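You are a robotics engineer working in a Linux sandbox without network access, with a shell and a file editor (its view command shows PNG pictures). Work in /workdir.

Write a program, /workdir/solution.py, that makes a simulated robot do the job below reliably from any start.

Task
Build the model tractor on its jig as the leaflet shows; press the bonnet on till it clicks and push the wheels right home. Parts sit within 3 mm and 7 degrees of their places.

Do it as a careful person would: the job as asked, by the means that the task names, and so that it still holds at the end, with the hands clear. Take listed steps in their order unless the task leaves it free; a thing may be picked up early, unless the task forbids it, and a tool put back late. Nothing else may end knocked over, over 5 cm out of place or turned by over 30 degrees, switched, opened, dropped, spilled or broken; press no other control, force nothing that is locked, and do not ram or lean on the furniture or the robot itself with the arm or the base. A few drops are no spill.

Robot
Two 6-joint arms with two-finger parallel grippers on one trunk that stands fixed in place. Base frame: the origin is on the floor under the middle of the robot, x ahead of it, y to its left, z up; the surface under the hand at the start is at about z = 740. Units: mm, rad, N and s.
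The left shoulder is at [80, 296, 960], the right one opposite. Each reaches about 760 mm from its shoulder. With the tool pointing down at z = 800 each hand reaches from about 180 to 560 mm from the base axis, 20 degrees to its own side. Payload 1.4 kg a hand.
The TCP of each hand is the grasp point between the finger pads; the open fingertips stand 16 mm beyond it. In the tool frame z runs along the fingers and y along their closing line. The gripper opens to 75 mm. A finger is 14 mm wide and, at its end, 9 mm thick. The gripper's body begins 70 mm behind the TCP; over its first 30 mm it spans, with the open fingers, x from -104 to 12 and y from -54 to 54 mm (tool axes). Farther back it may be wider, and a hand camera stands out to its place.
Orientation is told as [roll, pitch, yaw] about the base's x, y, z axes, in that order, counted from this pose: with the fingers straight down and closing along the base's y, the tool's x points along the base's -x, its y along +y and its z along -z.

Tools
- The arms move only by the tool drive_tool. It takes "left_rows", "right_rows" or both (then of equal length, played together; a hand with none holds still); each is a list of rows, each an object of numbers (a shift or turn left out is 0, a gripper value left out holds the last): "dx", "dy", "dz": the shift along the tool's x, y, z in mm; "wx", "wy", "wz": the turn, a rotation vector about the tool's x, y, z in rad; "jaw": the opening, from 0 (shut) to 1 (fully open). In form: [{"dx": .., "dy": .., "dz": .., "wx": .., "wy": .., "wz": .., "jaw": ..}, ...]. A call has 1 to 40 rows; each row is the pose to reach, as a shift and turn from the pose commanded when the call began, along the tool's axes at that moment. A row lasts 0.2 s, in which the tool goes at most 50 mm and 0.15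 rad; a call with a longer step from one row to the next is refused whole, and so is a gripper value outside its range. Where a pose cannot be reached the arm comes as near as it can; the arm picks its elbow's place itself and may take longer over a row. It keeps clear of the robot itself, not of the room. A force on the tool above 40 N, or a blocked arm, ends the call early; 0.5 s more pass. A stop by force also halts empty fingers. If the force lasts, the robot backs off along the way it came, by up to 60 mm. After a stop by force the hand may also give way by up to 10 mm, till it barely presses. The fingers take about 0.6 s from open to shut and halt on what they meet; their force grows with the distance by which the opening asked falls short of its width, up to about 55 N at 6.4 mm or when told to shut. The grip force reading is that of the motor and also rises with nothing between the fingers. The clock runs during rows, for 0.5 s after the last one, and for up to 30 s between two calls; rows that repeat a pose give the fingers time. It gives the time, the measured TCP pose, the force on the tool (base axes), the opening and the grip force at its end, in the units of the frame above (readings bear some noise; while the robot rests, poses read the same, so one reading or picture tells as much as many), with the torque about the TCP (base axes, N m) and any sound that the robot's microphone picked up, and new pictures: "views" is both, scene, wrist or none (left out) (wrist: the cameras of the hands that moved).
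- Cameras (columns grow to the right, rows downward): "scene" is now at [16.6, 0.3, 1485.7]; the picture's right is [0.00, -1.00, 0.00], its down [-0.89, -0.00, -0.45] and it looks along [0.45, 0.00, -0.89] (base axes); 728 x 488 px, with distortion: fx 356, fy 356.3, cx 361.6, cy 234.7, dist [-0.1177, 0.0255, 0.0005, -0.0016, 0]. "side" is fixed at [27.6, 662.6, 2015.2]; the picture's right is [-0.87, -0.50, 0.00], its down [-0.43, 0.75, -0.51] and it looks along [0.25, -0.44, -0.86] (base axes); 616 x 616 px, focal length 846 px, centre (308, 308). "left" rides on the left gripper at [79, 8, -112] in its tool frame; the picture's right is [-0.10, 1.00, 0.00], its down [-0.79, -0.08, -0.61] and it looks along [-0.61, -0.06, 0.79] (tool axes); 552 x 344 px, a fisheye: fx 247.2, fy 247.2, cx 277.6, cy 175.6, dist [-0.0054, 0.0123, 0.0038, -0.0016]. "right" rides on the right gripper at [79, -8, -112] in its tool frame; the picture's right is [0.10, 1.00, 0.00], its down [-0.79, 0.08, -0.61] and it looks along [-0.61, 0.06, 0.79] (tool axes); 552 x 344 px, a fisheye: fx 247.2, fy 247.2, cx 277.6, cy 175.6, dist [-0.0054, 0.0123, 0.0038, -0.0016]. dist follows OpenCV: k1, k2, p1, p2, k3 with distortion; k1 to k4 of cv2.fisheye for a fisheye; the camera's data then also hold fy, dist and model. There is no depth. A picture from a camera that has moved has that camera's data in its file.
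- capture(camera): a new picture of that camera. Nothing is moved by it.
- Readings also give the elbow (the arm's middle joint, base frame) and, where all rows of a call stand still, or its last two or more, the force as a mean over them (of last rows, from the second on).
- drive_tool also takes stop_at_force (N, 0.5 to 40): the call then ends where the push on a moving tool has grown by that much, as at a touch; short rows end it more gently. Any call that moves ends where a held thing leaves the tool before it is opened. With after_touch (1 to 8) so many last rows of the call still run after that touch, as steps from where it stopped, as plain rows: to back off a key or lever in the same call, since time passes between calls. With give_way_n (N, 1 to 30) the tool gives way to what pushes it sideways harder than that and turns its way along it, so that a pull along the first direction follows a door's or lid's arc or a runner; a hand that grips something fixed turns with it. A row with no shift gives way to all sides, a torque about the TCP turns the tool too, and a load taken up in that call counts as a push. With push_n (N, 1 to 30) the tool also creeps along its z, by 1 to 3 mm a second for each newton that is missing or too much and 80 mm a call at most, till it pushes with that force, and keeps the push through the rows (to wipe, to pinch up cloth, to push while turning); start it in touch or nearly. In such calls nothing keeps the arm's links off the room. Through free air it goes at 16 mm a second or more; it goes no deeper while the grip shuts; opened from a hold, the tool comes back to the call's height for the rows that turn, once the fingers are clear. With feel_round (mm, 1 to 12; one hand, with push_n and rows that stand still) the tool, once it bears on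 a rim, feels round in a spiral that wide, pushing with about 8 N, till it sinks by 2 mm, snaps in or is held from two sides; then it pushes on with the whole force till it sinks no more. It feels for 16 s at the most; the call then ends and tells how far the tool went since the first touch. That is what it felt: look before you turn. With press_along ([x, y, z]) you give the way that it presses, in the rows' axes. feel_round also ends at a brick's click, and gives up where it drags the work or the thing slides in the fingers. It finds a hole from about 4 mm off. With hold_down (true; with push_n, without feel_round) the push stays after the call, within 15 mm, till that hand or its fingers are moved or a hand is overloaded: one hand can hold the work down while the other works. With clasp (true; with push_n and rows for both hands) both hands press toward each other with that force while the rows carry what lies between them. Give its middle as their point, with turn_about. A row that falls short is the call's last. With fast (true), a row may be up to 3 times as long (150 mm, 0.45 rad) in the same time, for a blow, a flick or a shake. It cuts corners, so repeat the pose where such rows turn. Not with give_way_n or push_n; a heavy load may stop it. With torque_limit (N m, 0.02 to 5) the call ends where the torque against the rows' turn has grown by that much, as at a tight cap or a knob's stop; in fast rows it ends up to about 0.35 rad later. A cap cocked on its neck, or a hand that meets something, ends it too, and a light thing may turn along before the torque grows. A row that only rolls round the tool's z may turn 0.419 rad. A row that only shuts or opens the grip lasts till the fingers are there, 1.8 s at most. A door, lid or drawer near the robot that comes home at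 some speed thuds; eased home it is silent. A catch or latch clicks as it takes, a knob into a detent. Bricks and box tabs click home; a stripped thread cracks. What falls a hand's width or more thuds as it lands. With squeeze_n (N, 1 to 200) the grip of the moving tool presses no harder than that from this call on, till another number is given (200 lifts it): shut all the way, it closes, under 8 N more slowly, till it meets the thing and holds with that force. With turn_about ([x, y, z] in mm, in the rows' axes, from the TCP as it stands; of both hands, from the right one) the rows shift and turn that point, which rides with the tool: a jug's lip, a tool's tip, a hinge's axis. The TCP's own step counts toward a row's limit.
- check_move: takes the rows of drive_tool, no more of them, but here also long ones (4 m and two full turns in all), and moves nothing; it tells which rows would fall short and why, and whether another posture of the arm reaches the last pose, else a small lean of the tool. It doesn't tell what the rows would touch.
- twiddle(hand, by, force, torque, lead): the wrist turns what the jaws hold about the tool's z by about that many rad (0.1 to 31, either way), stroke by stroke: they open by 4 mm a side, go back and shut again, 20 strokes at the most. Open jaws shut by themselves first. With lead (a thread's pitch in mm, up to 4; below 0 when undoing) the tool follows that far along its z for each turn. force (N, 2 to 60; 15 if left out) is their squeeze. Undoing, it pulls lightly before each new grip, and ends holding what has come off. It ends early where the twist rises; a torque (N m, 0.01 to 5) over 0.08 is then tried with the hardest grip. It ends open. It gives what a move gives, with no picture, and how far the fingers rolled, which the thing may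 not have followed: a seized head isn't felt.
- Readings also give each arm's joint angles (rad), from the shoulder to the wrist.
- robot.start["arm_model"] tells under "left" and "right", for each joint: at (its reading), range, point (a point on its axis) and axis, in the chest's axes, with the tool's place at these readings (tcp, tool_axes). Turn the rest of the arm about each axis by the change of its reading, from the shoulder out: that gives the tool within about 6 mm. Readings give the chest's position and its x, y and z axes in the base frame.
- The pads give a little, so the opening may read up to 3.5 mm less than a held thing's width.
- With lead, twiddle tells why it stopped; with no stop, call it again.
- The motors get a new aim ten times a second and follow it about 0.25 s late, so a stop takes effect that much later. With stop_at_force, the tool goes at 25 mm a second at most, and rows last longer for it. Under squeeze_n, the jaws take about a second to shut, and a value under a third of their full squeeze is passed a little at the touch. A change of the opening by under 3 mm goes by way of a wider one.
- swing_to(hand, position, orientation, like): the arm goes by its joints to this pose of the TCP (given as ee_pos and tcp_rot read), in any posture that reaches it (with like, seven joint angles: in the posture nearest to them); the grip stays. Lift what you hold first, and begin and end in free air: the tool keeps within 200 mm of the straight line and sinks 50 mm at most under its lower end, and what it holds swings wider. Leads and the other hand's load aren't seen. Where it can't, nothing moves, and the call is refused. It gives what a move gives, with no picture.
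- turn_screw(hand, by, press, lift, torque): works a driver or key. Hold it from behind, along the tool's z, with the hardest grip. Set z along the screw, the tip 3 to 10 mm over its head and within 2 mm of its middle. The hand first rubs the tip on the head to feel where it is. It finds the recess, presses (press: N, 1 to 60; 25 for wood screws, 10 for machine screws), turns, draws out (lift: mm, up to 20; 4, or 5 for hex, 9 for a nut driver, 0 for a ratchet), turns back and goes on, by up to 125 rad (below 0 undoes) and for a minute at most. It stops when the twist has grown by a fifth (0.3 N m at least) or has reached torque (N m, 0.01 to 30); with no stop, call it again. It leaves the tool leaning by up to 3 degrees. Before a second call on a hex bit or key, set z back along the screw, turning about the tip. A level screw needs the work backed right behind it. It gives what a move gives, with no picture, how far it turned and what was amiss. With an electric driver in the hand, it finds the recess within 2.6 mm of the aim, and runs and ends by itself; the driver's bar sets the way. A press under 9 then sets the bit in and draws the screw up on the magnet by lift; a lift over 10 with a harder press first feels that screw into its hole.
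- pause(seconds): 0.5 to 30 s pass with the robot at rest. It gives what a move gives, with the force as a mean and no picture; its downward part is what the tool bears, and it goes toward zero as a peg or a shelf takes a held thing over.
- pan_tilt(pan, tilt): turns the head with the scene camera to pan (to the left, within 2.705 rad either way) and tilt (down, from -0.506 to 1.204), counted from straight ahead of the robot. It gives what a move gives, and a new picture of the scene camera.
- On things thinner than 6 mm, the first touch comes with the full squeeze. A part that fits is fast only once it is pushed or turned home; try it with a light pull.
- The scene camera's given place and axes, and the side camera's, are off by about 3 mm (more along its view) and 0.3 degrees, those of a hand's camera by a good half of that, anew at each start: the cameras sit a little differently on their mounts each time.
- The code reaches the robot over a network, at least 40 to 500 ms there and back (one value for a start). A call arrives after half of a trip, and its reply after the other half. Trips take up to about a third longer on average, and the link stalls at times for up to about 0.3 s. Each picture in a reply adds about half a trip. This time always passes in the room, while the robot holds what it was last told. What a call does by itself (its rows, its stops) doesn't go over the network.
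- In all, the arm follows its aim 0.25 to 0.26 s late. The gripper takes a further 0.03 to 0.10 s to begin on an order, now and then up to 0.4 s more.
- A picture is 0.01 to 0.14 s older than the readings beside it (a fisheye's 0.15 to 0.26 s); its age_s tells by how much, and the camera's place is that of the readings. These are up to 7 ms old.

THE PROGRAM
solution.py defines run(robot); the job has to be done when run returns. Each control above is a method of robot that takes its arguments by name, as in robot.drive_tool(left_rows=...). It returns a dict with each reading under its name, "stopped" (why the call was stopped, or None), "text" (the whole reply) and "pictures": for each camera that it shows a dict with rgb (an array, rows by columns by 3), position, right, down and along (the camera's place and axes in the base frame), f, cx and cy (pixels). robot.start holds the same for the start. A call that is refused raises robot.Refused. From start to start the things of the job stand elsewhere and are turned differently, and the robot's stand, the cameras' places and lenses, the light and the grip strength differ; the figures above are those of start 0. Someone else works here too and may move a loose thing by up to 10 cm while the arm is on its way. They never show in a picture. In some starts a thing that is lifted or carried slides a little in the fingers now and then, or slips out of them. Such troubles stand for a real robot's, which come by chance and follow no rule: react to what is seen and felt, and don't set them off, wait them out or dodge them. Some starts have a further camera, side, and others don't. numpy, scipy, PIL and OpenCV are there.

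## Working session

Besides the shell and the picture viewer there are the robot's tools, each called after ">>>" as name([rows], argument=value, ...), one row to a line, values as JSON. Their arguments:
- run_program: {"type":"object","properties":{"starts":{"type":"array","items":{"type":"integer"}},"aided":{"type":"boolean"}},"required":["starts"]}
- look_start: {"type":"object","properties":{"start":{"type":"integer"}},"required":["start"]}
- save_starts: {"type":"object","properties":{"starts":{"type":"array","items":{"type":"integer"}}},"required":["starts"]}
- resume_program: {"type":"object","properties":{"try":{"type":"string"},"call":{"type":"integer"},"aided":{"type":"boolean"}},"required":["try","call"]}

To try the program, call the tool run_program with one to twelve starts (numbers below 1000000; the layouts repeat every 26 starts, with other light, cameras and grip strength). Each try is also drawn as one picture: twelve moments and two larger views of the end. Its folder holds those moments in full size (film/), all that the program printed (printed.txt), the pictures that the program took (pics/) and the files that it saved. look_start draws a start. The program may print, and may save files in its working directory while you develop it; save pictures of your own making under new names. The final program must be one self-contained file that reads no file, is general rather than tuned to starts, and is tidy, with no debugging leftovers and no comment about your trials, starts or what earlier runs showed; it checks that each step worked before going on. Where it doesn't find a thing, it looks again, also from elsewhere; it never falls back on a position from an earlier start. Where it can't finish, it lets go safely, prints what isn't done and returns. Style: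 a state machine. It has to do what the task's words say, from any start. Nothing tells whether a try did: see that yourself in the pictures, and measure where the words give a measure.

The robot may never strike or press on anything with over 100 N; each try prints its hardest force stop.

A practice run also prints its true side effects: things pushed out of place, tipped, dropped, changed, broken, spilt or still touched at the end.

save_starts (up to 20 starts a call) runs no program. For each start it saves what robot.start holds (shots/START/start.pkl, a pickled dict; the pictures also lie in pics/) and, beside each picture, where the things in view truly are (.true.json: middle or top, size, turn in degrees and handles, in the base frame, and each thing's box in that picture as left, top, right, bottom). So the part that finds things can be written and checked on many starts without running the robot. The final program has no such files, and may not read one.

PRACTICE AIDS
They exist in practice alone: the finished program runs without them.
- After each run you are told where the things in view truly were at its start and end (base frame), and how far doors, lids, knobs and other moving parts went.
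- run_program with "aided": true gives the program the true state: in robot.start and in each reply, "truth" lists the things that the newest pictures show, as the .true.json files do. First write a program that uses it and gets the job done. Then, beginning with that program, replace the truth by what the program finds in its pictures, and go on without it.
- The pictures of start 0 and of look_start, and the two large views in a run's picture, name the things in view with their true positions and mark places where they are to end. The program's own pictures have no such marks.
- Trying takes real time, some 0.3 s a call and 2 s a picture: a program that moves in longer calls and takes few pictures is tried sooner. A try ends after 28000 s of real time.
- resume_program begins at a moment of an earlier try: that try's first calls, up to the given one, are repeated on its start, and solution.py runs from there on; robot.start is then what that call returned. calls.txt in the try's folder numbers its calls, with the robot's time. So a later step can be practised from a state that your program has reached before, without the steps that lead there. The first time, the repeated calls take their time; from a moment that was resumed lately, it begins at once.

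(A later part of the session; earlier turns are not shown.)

```bash
cd /workdir; cat src/70_plan.py
```

```text
# ----------------------------------------------------------------------------------------------
# Grasps, and the order of grasps that takes a part from where it is to its slot
# ----------------------------------------------------------------------------------------------
def roof_pinch(degrees, x, line, width, price):
    """A pinch on a mudguard's roof, at some angle from its top."""
    R = spin(EX, degrees)[:3, :3]
    return R @ (x, 0, 48.4 if line is EZ else 45) - 9 * EZ, R @ line, width, price


# Where the pads may meet a part: the point between them, the closing line, the width, and a price.
PINCHES = {
    'engine': [((0, 0, 18), EX, 21.8, 0), ((0, 10, 18), EX, 21.8, 0.3), ((0, 0, 14), EY, 47.6, 0.2),
               ((0, 0, 15.1), EZ, 30.2, 0.4)],
    'radiator': [((0, 0, 29), EX, 23.8, 0), ((0, 0, 31), EY, 11.7, 0.2), ((0, 0, 20), EX, 23.8, 0.2),
                 ((0, 0, 9), EY, 11.7, 0.4)],
    'bonnet': [((0, y, 11), EX, 36.2, abs(y) / 50) for y in (0, -18, 18)],
    'exhaust': [((0, 0, 27), EX, 11.6, 0), ((0, 0, 17), EX, 11.6, 0.4)],
    'seat': [((0, -7, 23), EX, 27.1, 0), ((0, -11.5, 31), EY, 4.8, 0.8), ((0, -1, 19), EY, 25.4, 1.5),
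             ((0, -11.5, 32), EX, 26.6, 0.8), ((0, 0, 7), EX, 13.7, 0.3), ((0, 0, 7), EY, 13.7, 0.3)],
    'steering wheel': [((0, 0, 9.7), swung(EZ, deg(a), EX), 33.8, 0) for a in (0, 15, 30, 45)],
    'mudguard': [((7.4, 0, 28), EY, 63.8, 0.5), ((12, 0, 28), EY, 63.8, 0.8), ((0, 0, 10), EX, 3.6, 0.3)]
    + [roof_pinch(a, 7.4, EX, 18.4, 0.2 + abs(a) / 60) for a in (0, -25, 25)]
    + [roof_pinch(a, 11, EZ, 3.0, 0.4) for a in range(-33, 34, 11)],
    'front wheel': [((0, 0, 0), EY, 47.0, 0), ((0, 0, 16), EX, 11.9, 0.2)],
    'rear wheel': [((0, 0, 32), EX, 20.5, 0), ((0, 0, 35.5), EX, 20.5, 0.5), ((0, 0, 37.5), EX, 20.5, 1.0)],
}
BACK_OFF, DESCENT = 42.0, 45.0
LIFT, HOVERS = 25.0, (21.0, 17.0, 13.0)
SPARE_TO_TAKE, SPARE_TO_LEAVE, SPARED_IF_TIGHT = 14.0, 8.0, 7.0
REGRASP_PRICE = 3.0
LEANS = pose(9 * EZ) @ spin(EX, np.array([0, -9, 9, -18, 18])) @ pose(-9 * EZ)


def open_for(width, spare=SPARE_TO_TAKE):
    return np.minimum(width + spare, FULL_OPENING)


@lru_cache
def grasps(kind):
    """Tool poses in the part's frame that hold it, with their widths and prices."""
    rows = []
    for point, line, width, price in PINCHES[kind]:
        for angle, y in product(range(0, 360, 5), (line, -line)):
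            fingers = swung(line, deg(angle), unit(np.cross(line, EY if abs(line[0]) > 0.99 else EX)))
            depth, extra = (11, 0.4) if angle % 10 else (6, 0)
            rows.append((pose(point - depth * fingers, np.stack([np.cross(y, fingers), y, fingers], 1)), width, price + extra))
    tools, widths, prices = map(np.array, zip(*rows))
    part = Obstacles([(SHAPES[kind], pose())])
    good = np.ones(len(tools), bool)
    for back, opening, room in ((0, widths + 1, -1.2), (2, open_for(widths), 2.5), (BACK_OFF, 0, 3)):
        good &= part.distance(hand_bodies(backed(tools, back), opening), 6.0) > room
    return SimpleNamespace(tools=tools[good], widths=widths[good], prices=prices[good])


def backed(tools, distance=BACK_OFF):
    return tools @ pose(-distance * EZ)


def squeeze_for(kind, width):
    """Squeezed hard between two thin edges, a part may roll out of the fingers."""
    return 20 if (kind, width) in (('mudguard', 63.8), ('seat', 25.4)) else 200


def shortfall(value, good, least, stretch=1e-9):
    """A price that grows to 1 as a value falls from good to least, and steeply for a last stretch below that."""
    price = (np.maximum(good - value, 0) / (good - least)) ** 2 + 4 * np.maximum(least - value, 0) / stretch
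    return np.where(value < least - stretch, np.inf, price)


class Choices:
    """What each grasp costs an arm with a part at some sites, for each turn that leaves the part as it is
    and each lean of the hand that the closing fingers would even out.

    The prices begin as lower bounds; the room round the hand is checked only at sites that are asked about."""

    def __init__(self, cell, arm, thing, sites, some, way_out, spare, overshoot, leans):
        self.cell, self.arm, self.obstacles = cell, arm, Obstacles(cell.bodies(thing))
        self.way_out, self.way_on = way_out, -overshoot * unit(way_out)
        turns = symmetries(thing.kind)
        self.places, self.leans = sites[:, None] @ np.tile(turns, (len(leans), 1, 1)), np.repeat(leans, len(turns), 0)
        self.some, self.openings = some, open_for(some.widths, np.array([[spare], [spare - SPARED_IF_TIGHT]]))
        self.prices = np.full(self.places.shape[:2] + some.widths.shape, np.inf)
        self.tight = np.zeros(self.prices.shape, np.int8)
        which = np.nonzero(self.places[:, :, 2, :3] @ some.tools[:, :3, 2].T < 0.2)
        tools = self.tools(*which)
        near = arm.chain.ik(cell.board @ tools)[1] > 0
        which, tools = tuple(index[near] for index in which), tools[near]
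        if len(tools):
            ground = ground_distance(corners(hand_bodies(tools, self.openings[0, which[2]], FINGER, PALM))).min(-1)
            uneven = np.abs(self.leans[which[1], 1, 2]) * (some.widths[which[2]] + 15)
            self.prices[which] = (shortfall(ground, 3.0, -0.5, 1.5) + 3 * shortfall(-uneven, 0, -9) ** 0.5
                                  + 0.8 * np.maximum(tools[:, 2, 2] + 0.7, 0) + arm.dislike(tools))
        self.exact, self.least = np.isinf(self.prices), self.prices.min(1)

    def tools(self, site, turns, grasp):
        return self.places[site, turns] @ self.some.tools[grasp] @ self.leans[turns]

    def step(self, kind, site, grasp):
        best = self.prices[site, :, grasp].argmin()
        return SimpleNamespace(kind=kind, arm=self.arm, place=self.places[site, best], lean=self.leans[best],
                               grasp=self.some.tools[grasp], width=self.some.widths[grasp],
                               opening=self.openings[self.tight[site, best, grasp], grasp])

    def crowding(self, tools, openings, grace, stretch):
        """A price for the nearness of other things to the hand, as it comes and goes."""
        prices = np.zeros(len(tools))
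        for passed in (tools, backed(tools, BACK_OFF / 2), backed(tools), shifted(tools, self.way_out)):
            good = np.isfinite(prices)
            room = self.obstacles.distance(hand_bodies(passed[good], openings[good]), 9.0)
            prices[good] += shortfall(room + grace[good], 9.0, 0.5, stretch) / 2
        return prices

    def check(self, site):
        """Makes the least prices at a site exact; tells whether any was not."""
        prices, exact = self.prices[site], self.exact[site]
        for rounds in count():
            which = np.nonzero(~exact[prices.argmin(0), np.arange(prices.shape[1])])[0]
            if len(which) == 0:
                self.least[site] = prices.min(0)
                return rounds > 0
            turns = prices[:, which].argmin(0)
            tools, openings = self.tools(site, turns, which), self.openings[0, which]
            ends = np.stack([tools, backed(tools), shifted(tools, self.way_out), shifted(tools, self.way_on)])
            links, margin = self.arm.links_for(ends, 1)
            bulk = corners(self.arm.limbs(links[:3], ends[:3]) + [(PALM_HULL, ends[:3])])
            whole = np.concatenate([bulk, corners(hand_bodies(ends[:3], openings)[:2])], -2)
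            grace = 1.5 * np.isinf(self.some.prices[which])
            extra = shortfall(margin.min(0) + grace / 75, 0.2, 0.05, 0.025)
            extra += shortfall(ground_distance(bulk).min((0, 2)) + grace, 15, 5, 4)
            extra += shortfall(furniture_distance(whole).min((0, 2)) + grace, 25, 1, 2)
            extra += shortfall(self.arm.trunk_room(links[[1, 2]], openings).min(0) + 2 * grace, 30, 6, 3)
            crowding = np.full(len(which), np.inf)
            for tight, stretch in enumerate((0.1, 2.3)):
                rest = np.isfinite(extra) & np.isinf(crowding)
                crowding[rest] = 2.5 * tight + self.crowding(tools[rest], self.openings[tight, which[rest]], grace[rest], stretch)
                self.tight[site, turns[rest], which[rest]] = tight
            prices[turns, which] += extra + crowding
            exact[turns, which] = True


class Meetings:
    """What it costs to pass a part in the air from each grasp of one arm to each grasp of the other."""

    def __init__(self, cell, giver, thing, some):
        self.cell, self.giver, self.taker, self.some = cell, giver, cell.other(giver), some
        turns = symmetries(thing.kind)
        self.turns = turns[::max(1, len(turns) // 16)]
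        self.onward = (self.turns[:, None] @ some.tools).reshape(-1, 4, 4)
        facing = (some.tools[:, :3, 2] @ self.onward[:, :3, 2].T).astype(np.float32)
        self.prices = REGRASP_PRICE + shortfall(-facing, 0.0, -0.5).astype(np.float32)
        self.exact, self.spots = np.isinf(self.prices), {}

    @cached_property
    def held_out(self):
        """Tool poses (base frame) in which the giver can hold a part out between the arms."""
        draw, n = self.cell.random.uniform, 4000
        tools = pose(np.stack([draw(300, 430, n), draw(-90, 90, n), draw(930, 1030, n)], 1),
                     Rotation.random(n, random_state=1).as_matrix())
        tools = tools[(self.giver.chain.ik(tools)[1] > 0.25) & (tools[:, 2, 2] < 0.2)][:250]
        return tools[self.prices_for(self.giver, tools) < 1]

    def prices_for(self, arm, tools):
        margin = np.minimum(*(arm.chain.ik(T)[1] for T in (tools, backed(tools, 50))))
        prices = shortfall(margin, 0.3, 0.1) + 0.5 * np.maximum(tools[..., 2, 2] + 0.5, 0)
        good = np.isfinite(prices)
        if good.any():
            tools = inv(self.cell.board) @ tools[good]
            pts = corners([(PALM_HULL, tools), (PALM_HULL, backed(tools, 50))])
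            room = np.minimum(furniture_distance(pts), trunk_distance(apply(self.cell.board, pts)) - 20)
            prices[good] += shortfall(room.min(-1), 40, 20) + shortfall(pts[..., 2].min(-1), 150, 125) + arm.dislike(tools)
        return prices

    def check(self, gives, takes):
        """Makes the prices of these pairs of grasps exact."""
        widths = self.some.widths
        for give in np.unique(gives):
            some = takes[gives == give]
            tools, openings = inv(self.some.tools[give]) @ self.onward[some], open_for(widths[some % len(widths)])
            extra = np.zeros(len(some))
            for opening, ours, theirs in ((widths[give], 0, 0), (widths[give], 0, 15), (open_for(widths[give]), 0, 0),
                                          (open_for(widths[give]), 15, 0)):
                good, hand = np.isfinite(extra), Obstacles(hand_bodies(backed(pose(), ours), opening))
                near = hand.distance(hand_bodies(backed(tools[good], theirs), openings[good]), 10.0)
                extra[good] += shortfall(near, 10.0, 4.0) / 3
            for i in np.nonzero(np.isfinite(extra))[0]:
                prices = self.prices_for(self.taker, self.held_out @ tools[i])
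                extra[i] += prices.min()
                self.spots[give, some[i]] = inv(self.cell.board) @ self.held_out[prices.argmin()]
            self.prices[give, some] += extra
            self.exact[give, some] = True


def resting_sites(cell, thing, least_steadiness):
    """Poses in which a part can be set down at free spots of the mat, and a price for each."""
    shape, spots = thing.shape, np.mgrid[-85:110:15, -265:270:15, 15:16].reshape(3, -1).T.astype(float)
    room = np.min([other.outside(apply(inv(T), spots)) for other, T in cell.bodies(thing)], 0)
    room = np.minimum(room - shape.radius, 60) * (beyond_mat(spots) < -shape.radius - 3)
    spots = [spots[np.argmax(room - size(spots[:, :2] - wish) / 6)] for wish in ((-40, 210), (-80, 0), (20, -150))]
    sites, prices = zip(*[(pose(spot) @ T @ pose(R=R) @ pose(-shape.middle), 10 / steadiness) for spot in spots
                          for steadiness, R in rests(thing.kind) if steadiness > least_steadiness for T in turns_about(EZ, 8)])
    return set_down(shape, np.array(sites)), np.array(prices)


def grasp_held(thing):
    return SimpleNamespace(tools=inv(thing.grip)[None], widths=np.array([thing.width]), prices=np.array([np.inf]))


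def easiest_take(cell, thing, way_out):
    """The step that gets a part into a hand most easily, or None."""
    some, options = grasps(thing.kind), []
    for arm in cell.arms:
        choices = Choices(cell, arm, thing, thing.place[None], some, way_out, SPARE_TO_TAKE, 3, LEANS[:1])
        choices.check(0)
        prices = choices.least[0] + some.prices
        options.append((prices.min(), choices.step('take', 0, prices.argmin())))
    price, step = min(options, key=lambda option: option[0])
    return step if np.isfinite(price) else None


def easiest_rest(cell, thing):
    """The step that sets a held part down most easily, or None."""
    sites, prices = resting_sites(cell, thing, 3)
    choices = Choices(cell, thing.hand, thing, sites, grasp_held(thing), EZ * LIFT, SPARE_TO_TAKE, 3, LEANS[:1])
    for site in range(len(sites)):
        choices.check(site)
    prices = prices + choices.least[:, 0]
    return choices.step('put_down', prices.argmin(), 0) if np.isfinite(prices.min()) else None


def pushed(shape, T, point, way, length):
    """The poses that a lying part passes as a fingertip pushes a point of it along a level way."""
    poses = [T]
    for _ in range(int(length / 5)):
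        lever = (point - apply(poses[-1], shape.middle)) * (1, 1, 0)
        angle = np.degrees(np.cross(lever, 5 * way)[2] / (lever @ lever + (0.6 * shape.radius) ** 2))
        poses.append(pose(point + 5 * way) @ spin(EZ, angle) @ pose(-point) @ poses[-1])
        point = point + 5 * way
    return np.array(poses)


def free_pushes(cell, thing):
    """Pushes, at random, that leave a part clear of all else and on the same level."""
    shape, obstacles, pushes = thing.shape, Obstacles(cell.bodies(thing)), []
    skin = apply(thing.place, shape.skin)
    skin = skin[skin[:, 2] < skin[:, 2].min() + 14]
    for angle, share, length in cell.random.uniform((0, 0.1, 15), (2 * np.pi, 0.9, 65), (120, 3)):
        way, across = swung(EZ, angle, EX), skin @ swung(EZ, angle, EY)
        point = skin[np.argmin(skin @ way + 3 * np.abs(across - across.min() - share * np.ptp(across)))]
        poses = pushed(shape, thing.place, point, way, length)
        room, pts = obstacles.distance([(shape, poses)]), apply(poses[-1], shape.corners)
        if (room.min() > min(room[0] - 0.5, 4) and np.ptp(set_down(shape, poses)[:, 2, 3]) < 2
                and apart(poses[0], poses[-1])[1] < 50 and furniture_distance(pts).min() > 0 and pts[:, 0].min() > TABLE_FRONT + 30):
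            pushes.append(SimpleNamespace(kind='nudge', start=point - 16 * way, shift=way * (length + 8), place=poses[-1]))
    return pushes[:40]


def easiest_nudge(cell, thing):
    """The push with shut fingers that brings a part to where it is most easily taken, else nearer; or None."""
    pushes, some = free_pushes(cell, thing), grasps(thing.kind)
    sites = np.array([thing.place] + [push.place for push in pushes])
    prices = 30 + apply(sites, thing.shape.middle)[:, 0] / 10
    for arm in cell.arms:
        choices = Choices(cell, arm, thing, sites, some, EZ * LIFT, SPARE_TO_TAKE, 3, LEANS[:1])
        for site in range(len(sites)):
            choices.check(site)
        prices = np.minimum(prices, (choices.least + some.prices).min(1))
    options = []
    for price, push in sorted(zip(prices[1:], pushes), key=lambda pair: pair[0]):
        ground = TABLE_Z * (beyond_mat(push.start) > 8)
        for arm in cell.arms:
            tools = pose(push.start) @ cell.tool_turns(arm, push.start, 500) @ pose(-14 * EZ)
            tools = shifted(tools, np.outer(ground + 3 - corners(hand_bodies(tools, 0)[:2])[..., 2].min(-1), EZ))
            tools = tools[arm.chain.ik(cell.board @ tools)[1] > 0.03][:120]
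            extra = np.zeros(len(tools))
            for shift, left_out in ((0, None), (DESCENT * EZ / 2, None), (DESCENT * EZ, None), (push.shift / 2, thing), (push.shift, thing)):
                good = np.isfinite(extra)
                if good.any():
                    links, margin = arm.links_for(shifted(tools[good], shift), 1)
                    room = cell.clearance(arm, links, cell.obstacles(arm, left_out=left_out), False, 0)
                    extra[good] += (shortfall(margin, 0.2, 0.04) + shortfall(np.minimum(room, arm.trunk_room(links, 0)), 4, 1)) / 3
            if np.isfinite(extra).any():
                options.append((price + extra.min(), SimpleNamespace(arm=arm, tool=tools[extra.argmin()], **vars(push))))
        if len(options) > 3:
            break
    note('  nudges', len(pushes), np.sort(prices[1:])[:6], [round(float(option[0]), 1) for option in options])
    return min(options, key=lambda option: option[0])[1] if options else None


class Plan:
    """The cheapest way for a part into a slot, by at most three changes of grasp; step is what to do first."""

    def __init__(self, cell, thing, slot):
        self.cell, self.thing, self.some = cell, thing, grasps(thing.kind)
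        if thing.hand:
            self.some = SimpleNamespace(**{key: np.concatenate([held, getattr(self.some, key)])
                                           for key, held in vars(grasp_held(thing)).items()})
        place, way_out = cell.slot_pose(slot)
        self.fits = self.choices(place[None], way_out * (slot.depth + min(HOVERS)), SPARE_TO_LEAVE, 8)
        self.entry = np.full((2, len(self.some.tools)), np.inf)
        if thing.hand:
            self.entry[cell.arms.index(thing.hand), 0] = 0
        else:
            self.picks = self.choices(thing.place[None], leans=LEANS[:1] if thing.kind in HOLDERS else LEANS)
            for a, choices in enumerate(self.picks):
                choices.check(0)
                self.entry[a] = choices.least[0] + self.some.prices
        for choices in self.fits:
            choices.check(0)
        self.price, self.step = self.solve(0)
        for changes, worth_it in ((2, REGRASP_PRICE + 0.5), (3, 4 * REGRASP_PRICE)):
            if self.price > worth_it and np.isfinite(self.entry).any():
                self.price, self.step = next(filter(None, map(self.solve, [changes] * 700)), (self.price, self.step))

    def choices(self, sites, way_out=EZ * LIFT, spare=SPARE_TO_TAKE, overshoot=8.0, leans=LEANS[:1]):
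        return [Choices(self.cell, arm, self.thing, sites, self.some, way_out, spare, overshoot, leans)
                for arm in self.cell.arms]

    @cached_property
    def meetings(self):
        return [Meetings(self.cell, arm, self.thing, self.some) for arm in self.cell.arms]

    @cached_property
    def stations(self):
        """The choices at free spots of the mat, with the part set down in each way; and each such site's price."""
        if self.thing.kind in HOLDERS:
            return self.choices(pose(1000 * EZ)[None]), np.array([np.inf])
        sites, prices = resting_sites(self.cell, self.thing, 9)
        return self.choices(sites), prices + REGRASP_PRICE

    def solve(self, changes):
        """The price and the first step; None if a lower bound on the way had to be made exact."""
        arms, some = self.cell.arms, self.some
        values, options = [np.array([choices.least[0] for choices in self.fits])], []
        for _ in range(changes):
            (stations, site_prices), onward = self.stations, values[-1] + some.prices
            from_site = site_prices + np.min([(stations[a].least + onward[a]).min(1) for a in (0, 1)], 0)
            by_site = [choices.least + from_site[:, None] for choices in stations]
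            by_hand = [meetings.prices + np.tile(onward[1 - a], len(meetings.turns)).astype(np.float32)
                       for a, meetings in enumerate(self.meetings)]
            options.append((by_site, by_hand))
            values.append(np.array([np.minimum.reduce([values[0][a], by_site[a].min(0), by_hand[a].min(1)]) for a in (0, 1)]))
        entry, price, steps = self.entry, (self.entry + values[-1]).min(), []
        while np.isfinite(price):
            a, g = np.unravel_index((entry + values[-1]).argmin(), entry.shape)
            if not steps and not self.thing.hand:
                steps.append(self.picks[a].step('take', 0, g))
            if values[0][a, g] <= values.pop()[a, g] if len(values) > 1 else True:
                steps.append(self.fits[a].step('insert', 0, g))
                note('  plan %.1f' % price, *[f'{step.kind}/{step.arm.side}' for step in steps])
                return price, steps[0]
            by_site, by_hand = options.pop()
            if by_site[a][:, g].min() <= by_hand[a][g].min():
                stations, site = self.stations[0], by_site[a][:, g].argmin()
                if any([choices.check(site) for choices in stations]):
                    return None
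                steps.append(stations[a].step('put_down', site, g))
                entry = np.array([choices.least[site] + some.prices for choices in stations])
            else:
                meetings, taken = self.meetings[a], by_hand[a][g].argmin()
                if not meetings.exact[g, taken]:
                    totals = np.where(meetings.exact, np.inf, by_hand[a] + entry[a][:, None].astype(np.float32))
                    rows = np.argsort(totals.min(1))[:4]
                    best = np.argsort(totals[rows], 1)[:, :50]
                    finite = np.isfinite(np.take_along_axis(totals[rows], best, 1))
                    meetings.check(rows[np.nonzero(finite)[0]], best[finite])
                    return None
                width = some.widths[taken % len(some.widths)]
                steps.append(SimpleNamespace(kind='hand_over', arm=arms[a], tool=meetings.spots[g, taken], lean=pose(),
                                             grasp=meetings.onward[taken], width=width, opening=open_for(width)))
                entry = np.full(entry.shape, np.inf)
                entry[1 - a, taken % len(some.widths)] = 0
        return np.inf, None
```

```bash
cd /workdir; cat src/68_survey.py; cat src/45_models.py; cat src/55_world.py
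```

```text
# ----------------------------------------------------------------------------------------------
# Finding the board and the parts
# ----------------------------------------------------------------------------------------------
MAT_HEIGHT = 750.0
HEAD_AIMS = [(0, 1.05), (0, 0.9), (0.3, 1.0), (-0.3, 1.0), (0, 1.2), (0.6, 0.9), (-0.6, 0.9)]
SEARCH_SPOTS = [(60, -60), (60, 60), (120, -230), (-20, -250), (-100, 0), (100, 260), (-60, 280), (0, 420), (0, -420)]


def cube(middle, half):
    return np.asarray(middle) + box(pm(half), pm(half), (0, half), '')[0][0]


def slanted(d):
    """A price for directions of view: least for one that is steep, but clear of the glare from above."""
    return 6 * (d[:, 2] + 0.83) ** 2 + 8 * np.maximum(-d[:, 2] - 0.9, 0)


def differs(pts, before, after):
    """Whether the colours at some points have changed from one view to another."""
    colours = [view.colours(view.pixels(pts)[0][None])[0] for view in (before, after)]
    return (size(colours[0] - colours[1]) > 45).mean() > 0.15


class Survey:
    def __init__(self, cell):
        self.cell, self.mistakes = cell, []

    def find_board(self):
        for pan, tilt in HEAD_AIMS:
            board = find_board(self.cell.ask('pan_tilt', pan=pan, tilt=tilt)['pictures']['scene'], MAT_HEIGHT)
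            if board is not None:
                return self.cell.set_board(board)
        raise Setback('the board is not to be seen')

    def calibrate(self, arm):
        """Looks at the mat's corners and at the chassis, to learn where the camera and the fingers truly are."""
        cell = self.cell
        targets = [(-60, 230 * arm.sign, 0), (100, 230 * arm.sign, 0), (0, 70, 50), (0, -55, 60)]
        for attempt in range(9):
            if len(arm.calibration.samples) < len(targets):
                cell.go_to_see([arm], cube(targets[len(arm.calibration.samples)], 20), [],
                               lambda d: 2 * (d[:, 2] + 1) + cell.random.random(len(d)), 200, 300)
                view = cell.look(arm)
                if attempt == 0:
                    self.find_fingers(arm, view)
        cell.park(arm)
        if len(arm.calibration.samples) < len(targets):
            raise Setback(f"the {arm.side} camera does not find the mat's grid")

    @staticmethod
    def find_fingers(arm, view):
        fingers = Shape(both_sides(moved(FINGER.solids, pose(EY * arm.opening / 2)), 1), 2)
        view = copy(view)
        view.cam, view.eye, view.robot, view.trust = arm.read_mount, arm.read_mount[:3, 3], [(PALM, pose())], 1.0
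        fit = fit_edges(fingers, pose(), [view], [], leeway(1.7, 0.2))
        arm.mount = inv(fit.pose) @ arm.read_mount
        note('mount', show(fit.pose), '%.2f' % fit.share)

    def find_chassis(self):
        if self.cell.follow_base(self.cell.chassis, self.cell.views) < FAIR_SHARE:
            raise Setback('the chassis is not on its jig')

    def take_stock(self):
        """From the head: notices which loose parts have moved, and finds those whose places are not known."""
        cell = self.cell
        cell.park(*cell.arms)
        view = cell.look_from_head()
        for thing in cell.loose():
            if thing.overview and thing.place is not None and differs(apply(thing.place, thing.shape.skin), thing.overview, view):
                note('changed', thing.kind)
                thing.forget()
            thing.overview = view
        self.find_in_holders(view)
        self.find_in(view)

    def find_in_holders(self, view):
        cell = self.cell
        for thing in cell.missing():
            for place in HOLDERS.get(thing.kind, []):
                if not any(size(T[:3, 3] - place) < 15 for shape, T in cell.bodies() if shape is thing.shape):
                    patch = Patch(view, place + thing.shape.middle, 80, 1.5, cell.bodies())
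                    found = match(thing.shape, pose(place), [patch], 3)
                    note('holder', thing.kind, '%.2f' % found.quality)
                    if found.quality > 0.06:
                        thing.place = pose(place)
                        break

    def find_in(self, view):
        cell = self.cell
        if not cell.missing():
            return
        patch = Patch(view, np.array([60, 0, 8.0]), (280, 560), 2.0, cell.bodies())
        for thing in cell.missing():
            spots = [spot for spot in patch.spots(thing.kind)
                     if not any(kind == thing.kind and size(spot[:2] - at[:2]) < 20 for kind, at in self.mistakes)]
            rivals = sum(MAIN_PAINTS[other.kind] == MAIN_PAINTS[thing.kind] for other in cell.missing())
            found = max((recognise(thing.kind, spot, [view], cell.bodies(), 4 + 0.5 * thing.shape.radius)
                         for spot in spots[:rivals + 1]), key=lambda found: found.worth, default=None)
            if found and found.quality > 0.15:
                thing.place = found.pose
                patch.allow_for(*thing.body)

    def search(self, thing):
        """Looks round with the hands for a part that the head does not see."""
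        cell = self.cell
        for x, y in SEARCH_SPOTS:
            with suppress(Setback):
                arm = cell.go_to_see(cell.arms, cube((x, y, 0), 45), cell.bodies(), lambda d: d[:, 0] + d[:, 2], 230, 330)
                self.find_in(cell.look(arm))
                cell.park(arm)
            if thing.place is not None:
                return
        self.mistakes = []
        raise Setback(f'the {thing.kind} is not to be seen')

    def examine(self, thing):
        """Finds how a part lies, from two sides or more; and its neighbours too, where they show."""
        cell, views = self.cell, []
        spot, pts = thing.middle, apply(thing.place, thing.shape.few_points)
        for _ in range(4):
            seen = np.array([unit(spot - view.eye) for view in views] + [EZ])
            arm = cell.go_to_see(cell.arms, pts, cell.bodies(thing),
                                 lambda d: slanted(d) + 12 * np.maximum(d @ seen.T - 0.75, 0).sum(1), 160, 260)
            views.append(cell.look(arm))
            if len(views) > 1 and self.identify(thing, views):
                break
        else:
            self.mistakes.append((thing.kind, spot))
            thing.forget()
        if not thing.examined:
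            raise Setback(f'the {thing.kind} is not where it seemed to be')
        for other in cell.loose():
            if other.place is not None and not other.examined and size(other.middle - spot) < 130:
                pts = apply(other.place, other.shape.skin)
                if all(view.sees(pts, cell.bodies(other)).mean() > 0.7 for view in views):
                    self.identify(other, views)

    def look_over(self, pts, directions):
        """Views of some points on the tractor, from near each of the directions."""
        cell, views = self.cell, []
        for direction in unit(directions):
            with suppress(Setback):
                views.append(cell.look(cell.go_to_see(cell.arms, pts, [], lambda d: 6 * (1 - d @ direction), 170, 290)))
        if not views:
            raise Setback('no hand can look at the tractor')
        cell.follow_base(cell.chassis, views)
        return views

    def seating(self, thing, slot, views):
        """Measures a part at its slot, and tells whether it is 'home', 'near' to that or 'away'."""
        cell = self.cell
        seat, way_out = cell.nearest_seat(slot, thing.place), cell.slot_pose(slot)[1]
        guesses = [seat, shifted(seat, way_out * 4), shifted(seat, way_out * slot.depth * 0.7)]
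        guesses += [thing.place] * bool(apart(thing.place, seat)[0] < slot.depth + 8)
        fit = max((fit_edges(thing.shape, guess, views, cell.bodies(thing), leeway(1.2, 2.5)) for guess in guesses),
                  key=lambda fit: fit.share - apart(fit.pose, seat)[0] / 100)
        distance, angle = apart(fit.pose, seat)
        note('  seating', slot.name, off(fit.pose, seat), '%.2f %.0f' % (fit.share, fit.length), cell.robot.file)
        if fit.length < 12:
            return 'home'
        if fit.share < FAIR_SHARE:
            return 'away'
        thing.place = fit.pose
        return 'home' if distance < 2.2 and angle < 6.5 else 'near'

    def identify(self, thing, views):
        """Sets the pose of the part that the views show at a thing's place: itself, or one of its paint and size."""
        cell = self.cell
        rivals = {other.kind: other for other in cell.loose() if not other.examined and other.kind not in HOLDERS
                  and MAIN_PAINTS[other.kind] == MAIN_PAINTS[thing.kind]}
        found, which = max(((recognise(kind, thing.middle, views, cell.bodies(thing), 4 + 0.4 * thing.shape.radius), other)
                            for kind, other in {**rivals, thing.kind: thing}.items()), key=lambda pair: pair[0].worth)
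        note('  identify', thing.kind, which.kind, 'q%.2f e%.2f' % (found.quality, found.share), show(found.pose))
        if found.share < 0.42 or found.quality < (0.3 if found.share < 0.58 else 0.12):
            return False
        thing.forget()
        which.place, which.examined = found.pose, True
        return True
# ----------------------------------------------------------------------------------------------
# Models (mm). The chassis lies in the board frame; each part has its axes as on the tractor.
# ----------------------------------------------------------------------------------------------
TABLE_Z, TABLE_FRONT, SIDE_WALL = -10.0, -174.0, -660.0
MIRROR_Y = np.diag([1.0, -1.0, 1.0, 1.0])

CHASSIS = Shape(
    box(pm(14.9), (10.2, 93.7), (38.4, 45.4), 'grey') + box(pm(14.8), (-75.6, 10.2), (38.4, 63.3), 'grey')
    + box(pm(14.85), (-0.6, 8.7), (63.3, 85.6), 'grey') + box(pm(33.7), pm(4.7, 70.05), (27.6, 37.4), 'grey')
    + pocket(0, 80.9, 12.9, 7.0, 1.5, (45.4, 51.5), 'grey') + pocket(0, 39.8, 12.1, 25.2, 1.5, (45.4, 50.6), 'grey')
    + pocket(0, -56, 7.8, 7.8, 1.6, (63.3, 72.6), 'grey') + box(pm(6.8), (-93.9, -75.6), (39.5, 42.7), 'black')
    + rod(2, (0, -16), 4.7, (63.3, 93.7), 'black', 12) + rod(2, (0, -16), 2.8, (93.7, 105.2), 'black', 12)
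    + both_sides(box((14.8, 35.7), pm(11.6, -55), (41.7, 58.4), 'grey')
                 + pocket(28, -55, 2.45, 9.5, 2.2, (58.4, 68.6), 'grey')
                 + box((14.8, 31.8), (-42.6, -4.1), (41.5, 43.5), 'black')
                 + rod(0, (-55, 49.7), 3.5, (35.7, 60), 'steel', 12)
                 + rod(0, (70, 31.7), 2.4, (33.7, 50.1), 'steel', 12)), 2.5)
JIG = Shape(box(pm(11.9), (94.7, 100.8), (0, 43.8), 'wood') + box(pm(14), (44.1, 58), (0, 38), 'wood')
            + box(pm(14), (-70, -50), (0, 38), 'wood')
            + both_sides(box((15.5, 20.9), (44.1, 58), (0, 43.7), 'wood')
                         + box((15.5, 20.9), (-1.8, 7.9), (0, 43.6), 'wood')
                         + box((8.1, 17.8), (-82.9, -76.6), (0, 47.8), 'wood')), 3)
HOLDERS = {'exhaust': [(55, 160, 0)], 'front wheel': [(135, -135, 24.2), (135, -230, 24.2)],
           'rear wheel': [(-80, -190, 41), (20, -250, 41)]}
FIXTURES = [(JIG, pose()), (Shape(rod(2, (0, 0), 7.7, (0, 7.6), 'wood', 12)), pose(HOLDERS['exhaust'][0]))]
FIXTURES += [(Shape(pocket(0, 0, *half, 4, (0, height), 'wood')), pose((x, y, 0)))
             for half, height, places in (((2.7, 9.8), 8, [(145, 110, 0), (145, 5, 0)]),
                                          ((7.5, 16), 5.5, HOLDERS['front wheel']),
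                                          ((12, 27.5), 6, HOLDERS['rear wheel'])) for x, y, _ in places]


def bonnet_solids():
    roof = [(s * x, z) for x, z in ((18.1, 15.7), (15.4, 19.3), (9, 21.6), (3, 22.3)) for s in (-1, 1)]
    top = [(x, y, z) for x, z in roof for y in (-45.9, 42.3)] + [(x, 46.1, 9.9 + 0.37 * z) for x, z in roof]
    top += [(x, y, 14.7) for x in pm(18.1) for y in (-45.9, 46.1)]
    return ([(np.array(top), 'red')] + both_sides(box((16.4, 18.1), (-45.9, 46.1), (0, 14.7), 'red'))
            + box(pm(16.4), (44.1, 46.1), (4.2, 14.7), 'red') + rod(2, (0, -28.8), 3.2, (21.5, 23.7), 'steel', 12)
            + rod(2, (0, 17.1), 6.4, (21.5, 31.6), 'black', 16) + rod(2, (0, 17.1), 3.3, (30, 31.62), 'hole', 12))


def steering_solids():
    a, b = np.arange(21) * np.pi / 10, (np.arange(6) + 0.5) * np.pi / 3
    r, z = 15.3 + 1.6 * np.cos(b), 9.7 + 1.6 * np.sin(b)
    spoke = box(pm(1.3), (-14.2, -6), (9, 10.4), 'steel')
    return (rod(2, (0, 0), 6.3, (0, 11.75), 'black', 16) + rod(2, (0, 0), 3.3, (-0.02, 11.77), 'hole', 12)
            + loft([np.stack([r * np.cos(t), r * np.sin(t), z], 1) for t in a], 'black')
            + [solid for k in (0, 120, 240) for solid in moved(spoke, spin(EZ, k))])


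def mudguard_solids():
    def arc(radius):
        a = np.linspace(-0.7, 0.7, 9)
        return np.stack([radius * np.sin(a), radius * np.cos(a) - 9], 1)

    roof = [[(x, *p) for x in (-1.8, 16.6) for p in pair] for pair in zip(arc(47.3), arc(49.55))]
    return (box(pm(1.85), pm(8.85), (0, 10.4), 'red') + loft(roof, 'red')
            + prism(0, [(-11.9, 10.4), (11.9, 10.4), *arc(48.5)], pm(1.75), 'red'))


def wheel_solids(radius, half, rim, boss, boss_half, bore):
    return (rod(0, (0, 0), radius, pm(half), 'black', 28) + rod(0, (0, 0), rim, pm(half + 0.2), 'cream', 24)
            + rod(0, (0, 0), boss, pm(boss_half), 'cream', 12) + rod(0, (0, 0), bore, pm(boss_half + 0.02), 'hole', 12))


SHAPES = {
    'chassis': CHASSIS,
    'radiator': Shape(box(pm(11.9), pm(5.85), (0, 39.4), 'black') + box(pm(10.4), pm(5.87), (7, 38), 'grille')),
    'engine': Shape(box(pm(10.9), pm(23.8), (0, 21.2), 'green') + box(pm(7.7), pm(21), (21.2, 30.2), 'steel')
                    + [solid for y in (-15, -5, 5, 15) for solid in rod(0, (y, 15), 2, pm(10.92), 'black', 8)]),
    'bonnet': Shape(bonnet_solids(), 2),
    'exhaust': Shape(rod(2, (0, 0), 2.75, (0, 9.7), 'black', 12) + rod(2, (0, 0), 5.8, (9.7, 33.4), 'steel', 16)
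                     + rod(2, (0, 0), 2.35, (33.4, 51.7), 'black', 12), 1.2),
    'seat': Shape(box(pm(6.85), pm(6.85), (0, 15.3), 'black') + box(pm(13.55), (-12.3, 11.7), (15.3, 18.3), 'yellow')
                  + prism(0, [(-13.7, 18.3), (-9.4, 18.3), (-14.5, 36.5), (-9.4, 36.7)], pm(13.3), 'yellow')),
    'steering wheel': Shape(steering_solids()),
    'mudguard': Shape(mudguard_solids()),
    'front wheel': Shape(wheel_solids(23.5, 5.75, 15.3, 7.3, 6.45, 3.1)),
    'rear wheel': Shape(wheel_solids(41.35, 10.05, 26.7, 7.5, 10.9, 4.1), 2.5),
}

FINGER_SOLIDS = loft([[(x, y, z) for x in (back, 5.9) for y in (inner, outer)] for z, back, inner, outer in (
    (14.5, -5.4, -0.1, 2.4), (2.4, -17, 0, 4.25), (-17.6, -34.2, 1.1, 8.9), (-34.6, -50, 2.2, 16.7),
    (-55.6, -76, 4.1, 24.5), (-64, -76, 4.1, 24.5))], 'robot')
PALM_SOLIDS = (box((-104, 8), pm(42), (-100, -63), 'robot') + rod(2, (-44, 0), 30, (-200, -100), 'robot', 8)
               + box((-102, -70), pm(30), (-114, -100), 'robot'))
FINGER = Shape(FINGER_SOLIDS + box((-102, -76), (4, 25), (-64, -54), 'robot'), 2.5)
PALM = Shape(PALM_SOLIDS)
FINGER_HULL = Shape([(np.vstack([FINGER.corners, box(pm(7), (0, 9), (-20, 16), '')[0][0]]), 'robot')])
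PALM_HULL = Shape(PALM_SOLIDS + box((-10, 80), pm(13), (-127, -115), 'robot')
                  + moved(box(pm(12), pm(21), (-23, 1), 'robot'), spin(EY, -37.7, (79, 0, -112))))
LIMB = Shape([(46 * unit(box(pm(1), pm(1), pm(1), '')[0][0].tolist() + [*np.eye(3), *-np.eye(3)]), 'robot')])


def finger_poses(tool, opening):
    finger = pose(np.multiply.outer(opening, EY / 2))
    return [tool @ finger, tool @ MIRROR_Y @ finger]
# ----------------------------------------------------------------------------------------------
# The things of the job, and the room that they leave to the arms
# ----------------------------------------------------------------------------------------------
class Thing:
    """A part: at a place of its own, or held by a hand (then grip is its pose in the tool's frame)."""

    def __init__(self, kind, place=None):
        self.kind, self.shape, self.place = kind, SHAPES[kind], place
        self.hand = self.grip = self.first_grip = self.width = self.slot = self.overview = None
        self.examined = False

    @property
    def pose(self):
        return self.hand.tool @ self.grip if self.hand else self.place

    @property
    def body(self):
        return self.shape, self.pose

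    @property
    def middle(self):
        return apply(self.pose, self.shape.middle)

    def hold(self, hand, grip, width):
        self.hand, self.grip, self.first_grip, self.width, self.overview = hand, grip, grip, width, None

    def drop(self):
        print(f'the {self.kind} has left the {self.hand.side} hand')
        self.place, self.hand, self.examined = self.pose, None, False

    def forget(self):
        self.place = self.hand = self.grip = self.slot = None
        self.examined = False


def ground_distance(pts):
    return np.minimum(pts[..., 2] - TABLE_Z, np.maximum(beyond_mat(pts) - 2, pts[..., 2]))


def furniture_distance(pts):
    """From the leaflet, which stands behind the board, and from the wall."""
    x, y, z = np.moveaxis(pts, -1, 0)
    return np.minimum(np.maximum(np.maximum(217 + 0.344 * z - 0.94 * x, np.abs(y) - 212), z - 255), y - SIDE_WALL)


def trunk_distance(pts):
    """From the robot's own deck and the stands of its arms, for points in the base frame."""
    beyond = np.abs(pts) - (160, 420, 870)
    deck = size(np.maximum(beyond, 0)) + np.minimum(beyond.max(-1), 0)
    return np.minimum(deck, np.maximum(np.hypot(pts[..., 0] - 60, np.abs(pts[..., 1]) - 300) - 70, pts[..., 2] - 1000))


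class Obstacles:
    """Bodies at rest, to be kept clear of."""

    def __init__(self, bodies):
        self.shapes = [shape for shape, _ in bodies]
        self.inverses = inv(np.array([T for _, T in bodies]))
        self.middles = np.array([apply(T, shape.middle) for shape, T in bodies])
        self.lo, self.hi, self.radii = (np.array([getattr(shape, key) for shape in self.shapes])[:, None]
                                        for key in ('lo', 'hi', 'radius'))

    def distance(self, moving, limit=FIELD_RANGE, rough=False):
        """The least distance, up to a limit, for each pose of the moving bodies; rough: of corners only."""
        least = np.full(len(moving[0][1]), limit)
        for shape, poses in moving:
            middles = apply(self.inverses, apply(poses, shape.middle))
            near = size(np.maximum(np.maximum(self.lo - middles, middles - self.hi), 0)) < shape.radius + limit
            if near.any():
                near &= shape.outside(apply(inv(poses), self.middles)).T < self.radii + limit
            for i in np.nonzero(near.any(1))[0]:
                other, close = self.shapes[i], np.nonzero(near[i] & (least > -2))[0]
                ours, theirs = (shape.corners, other.corners) if rough else (shape.skin, other.skin)
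                for first in range(0, len(close), 200):
                    some = close[first:first + 200]
                    there = self.inverses[i] @ poses[some]
                    least[some] = np.minimum.reduce([least[some], other.nearness(there, ours, limit),
                                                     shape.nearness(inv(there), theirs, limit)])
        return least


def hand_bodies(tools, opening, finger=FINGER_HULL, palm=PALM_HULL):
    return [(finger, T) for T in finger_poses(tools, opening)] + [(palm, tools)]


def corners(bodies):
    return np.concatenate([apply(T, shape.corners) for shape, T in bodies], -2)


def outline_points(bodies):
    return np.concatenate([apply(T, shape.sparse_skin) for shape, T in bodies], -2)


class Berth:
    """The robot keeps its arms much farther apart than their size asks; so distances from an arm count for less."""

    SCALE = 0.37

    def __init__(self, bodies):
        self.tree = KDTree(np.vstack([apply(T, shape.skin) for shape, T in bodies]))

    def distance(self, moving):
        far = FIELD_RANGE / self.SCALE
        return self.tree.query(outline_points(moving), eps=0.1, distance_upper_bound=far)[0].min(-1) * self.SCALE
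```

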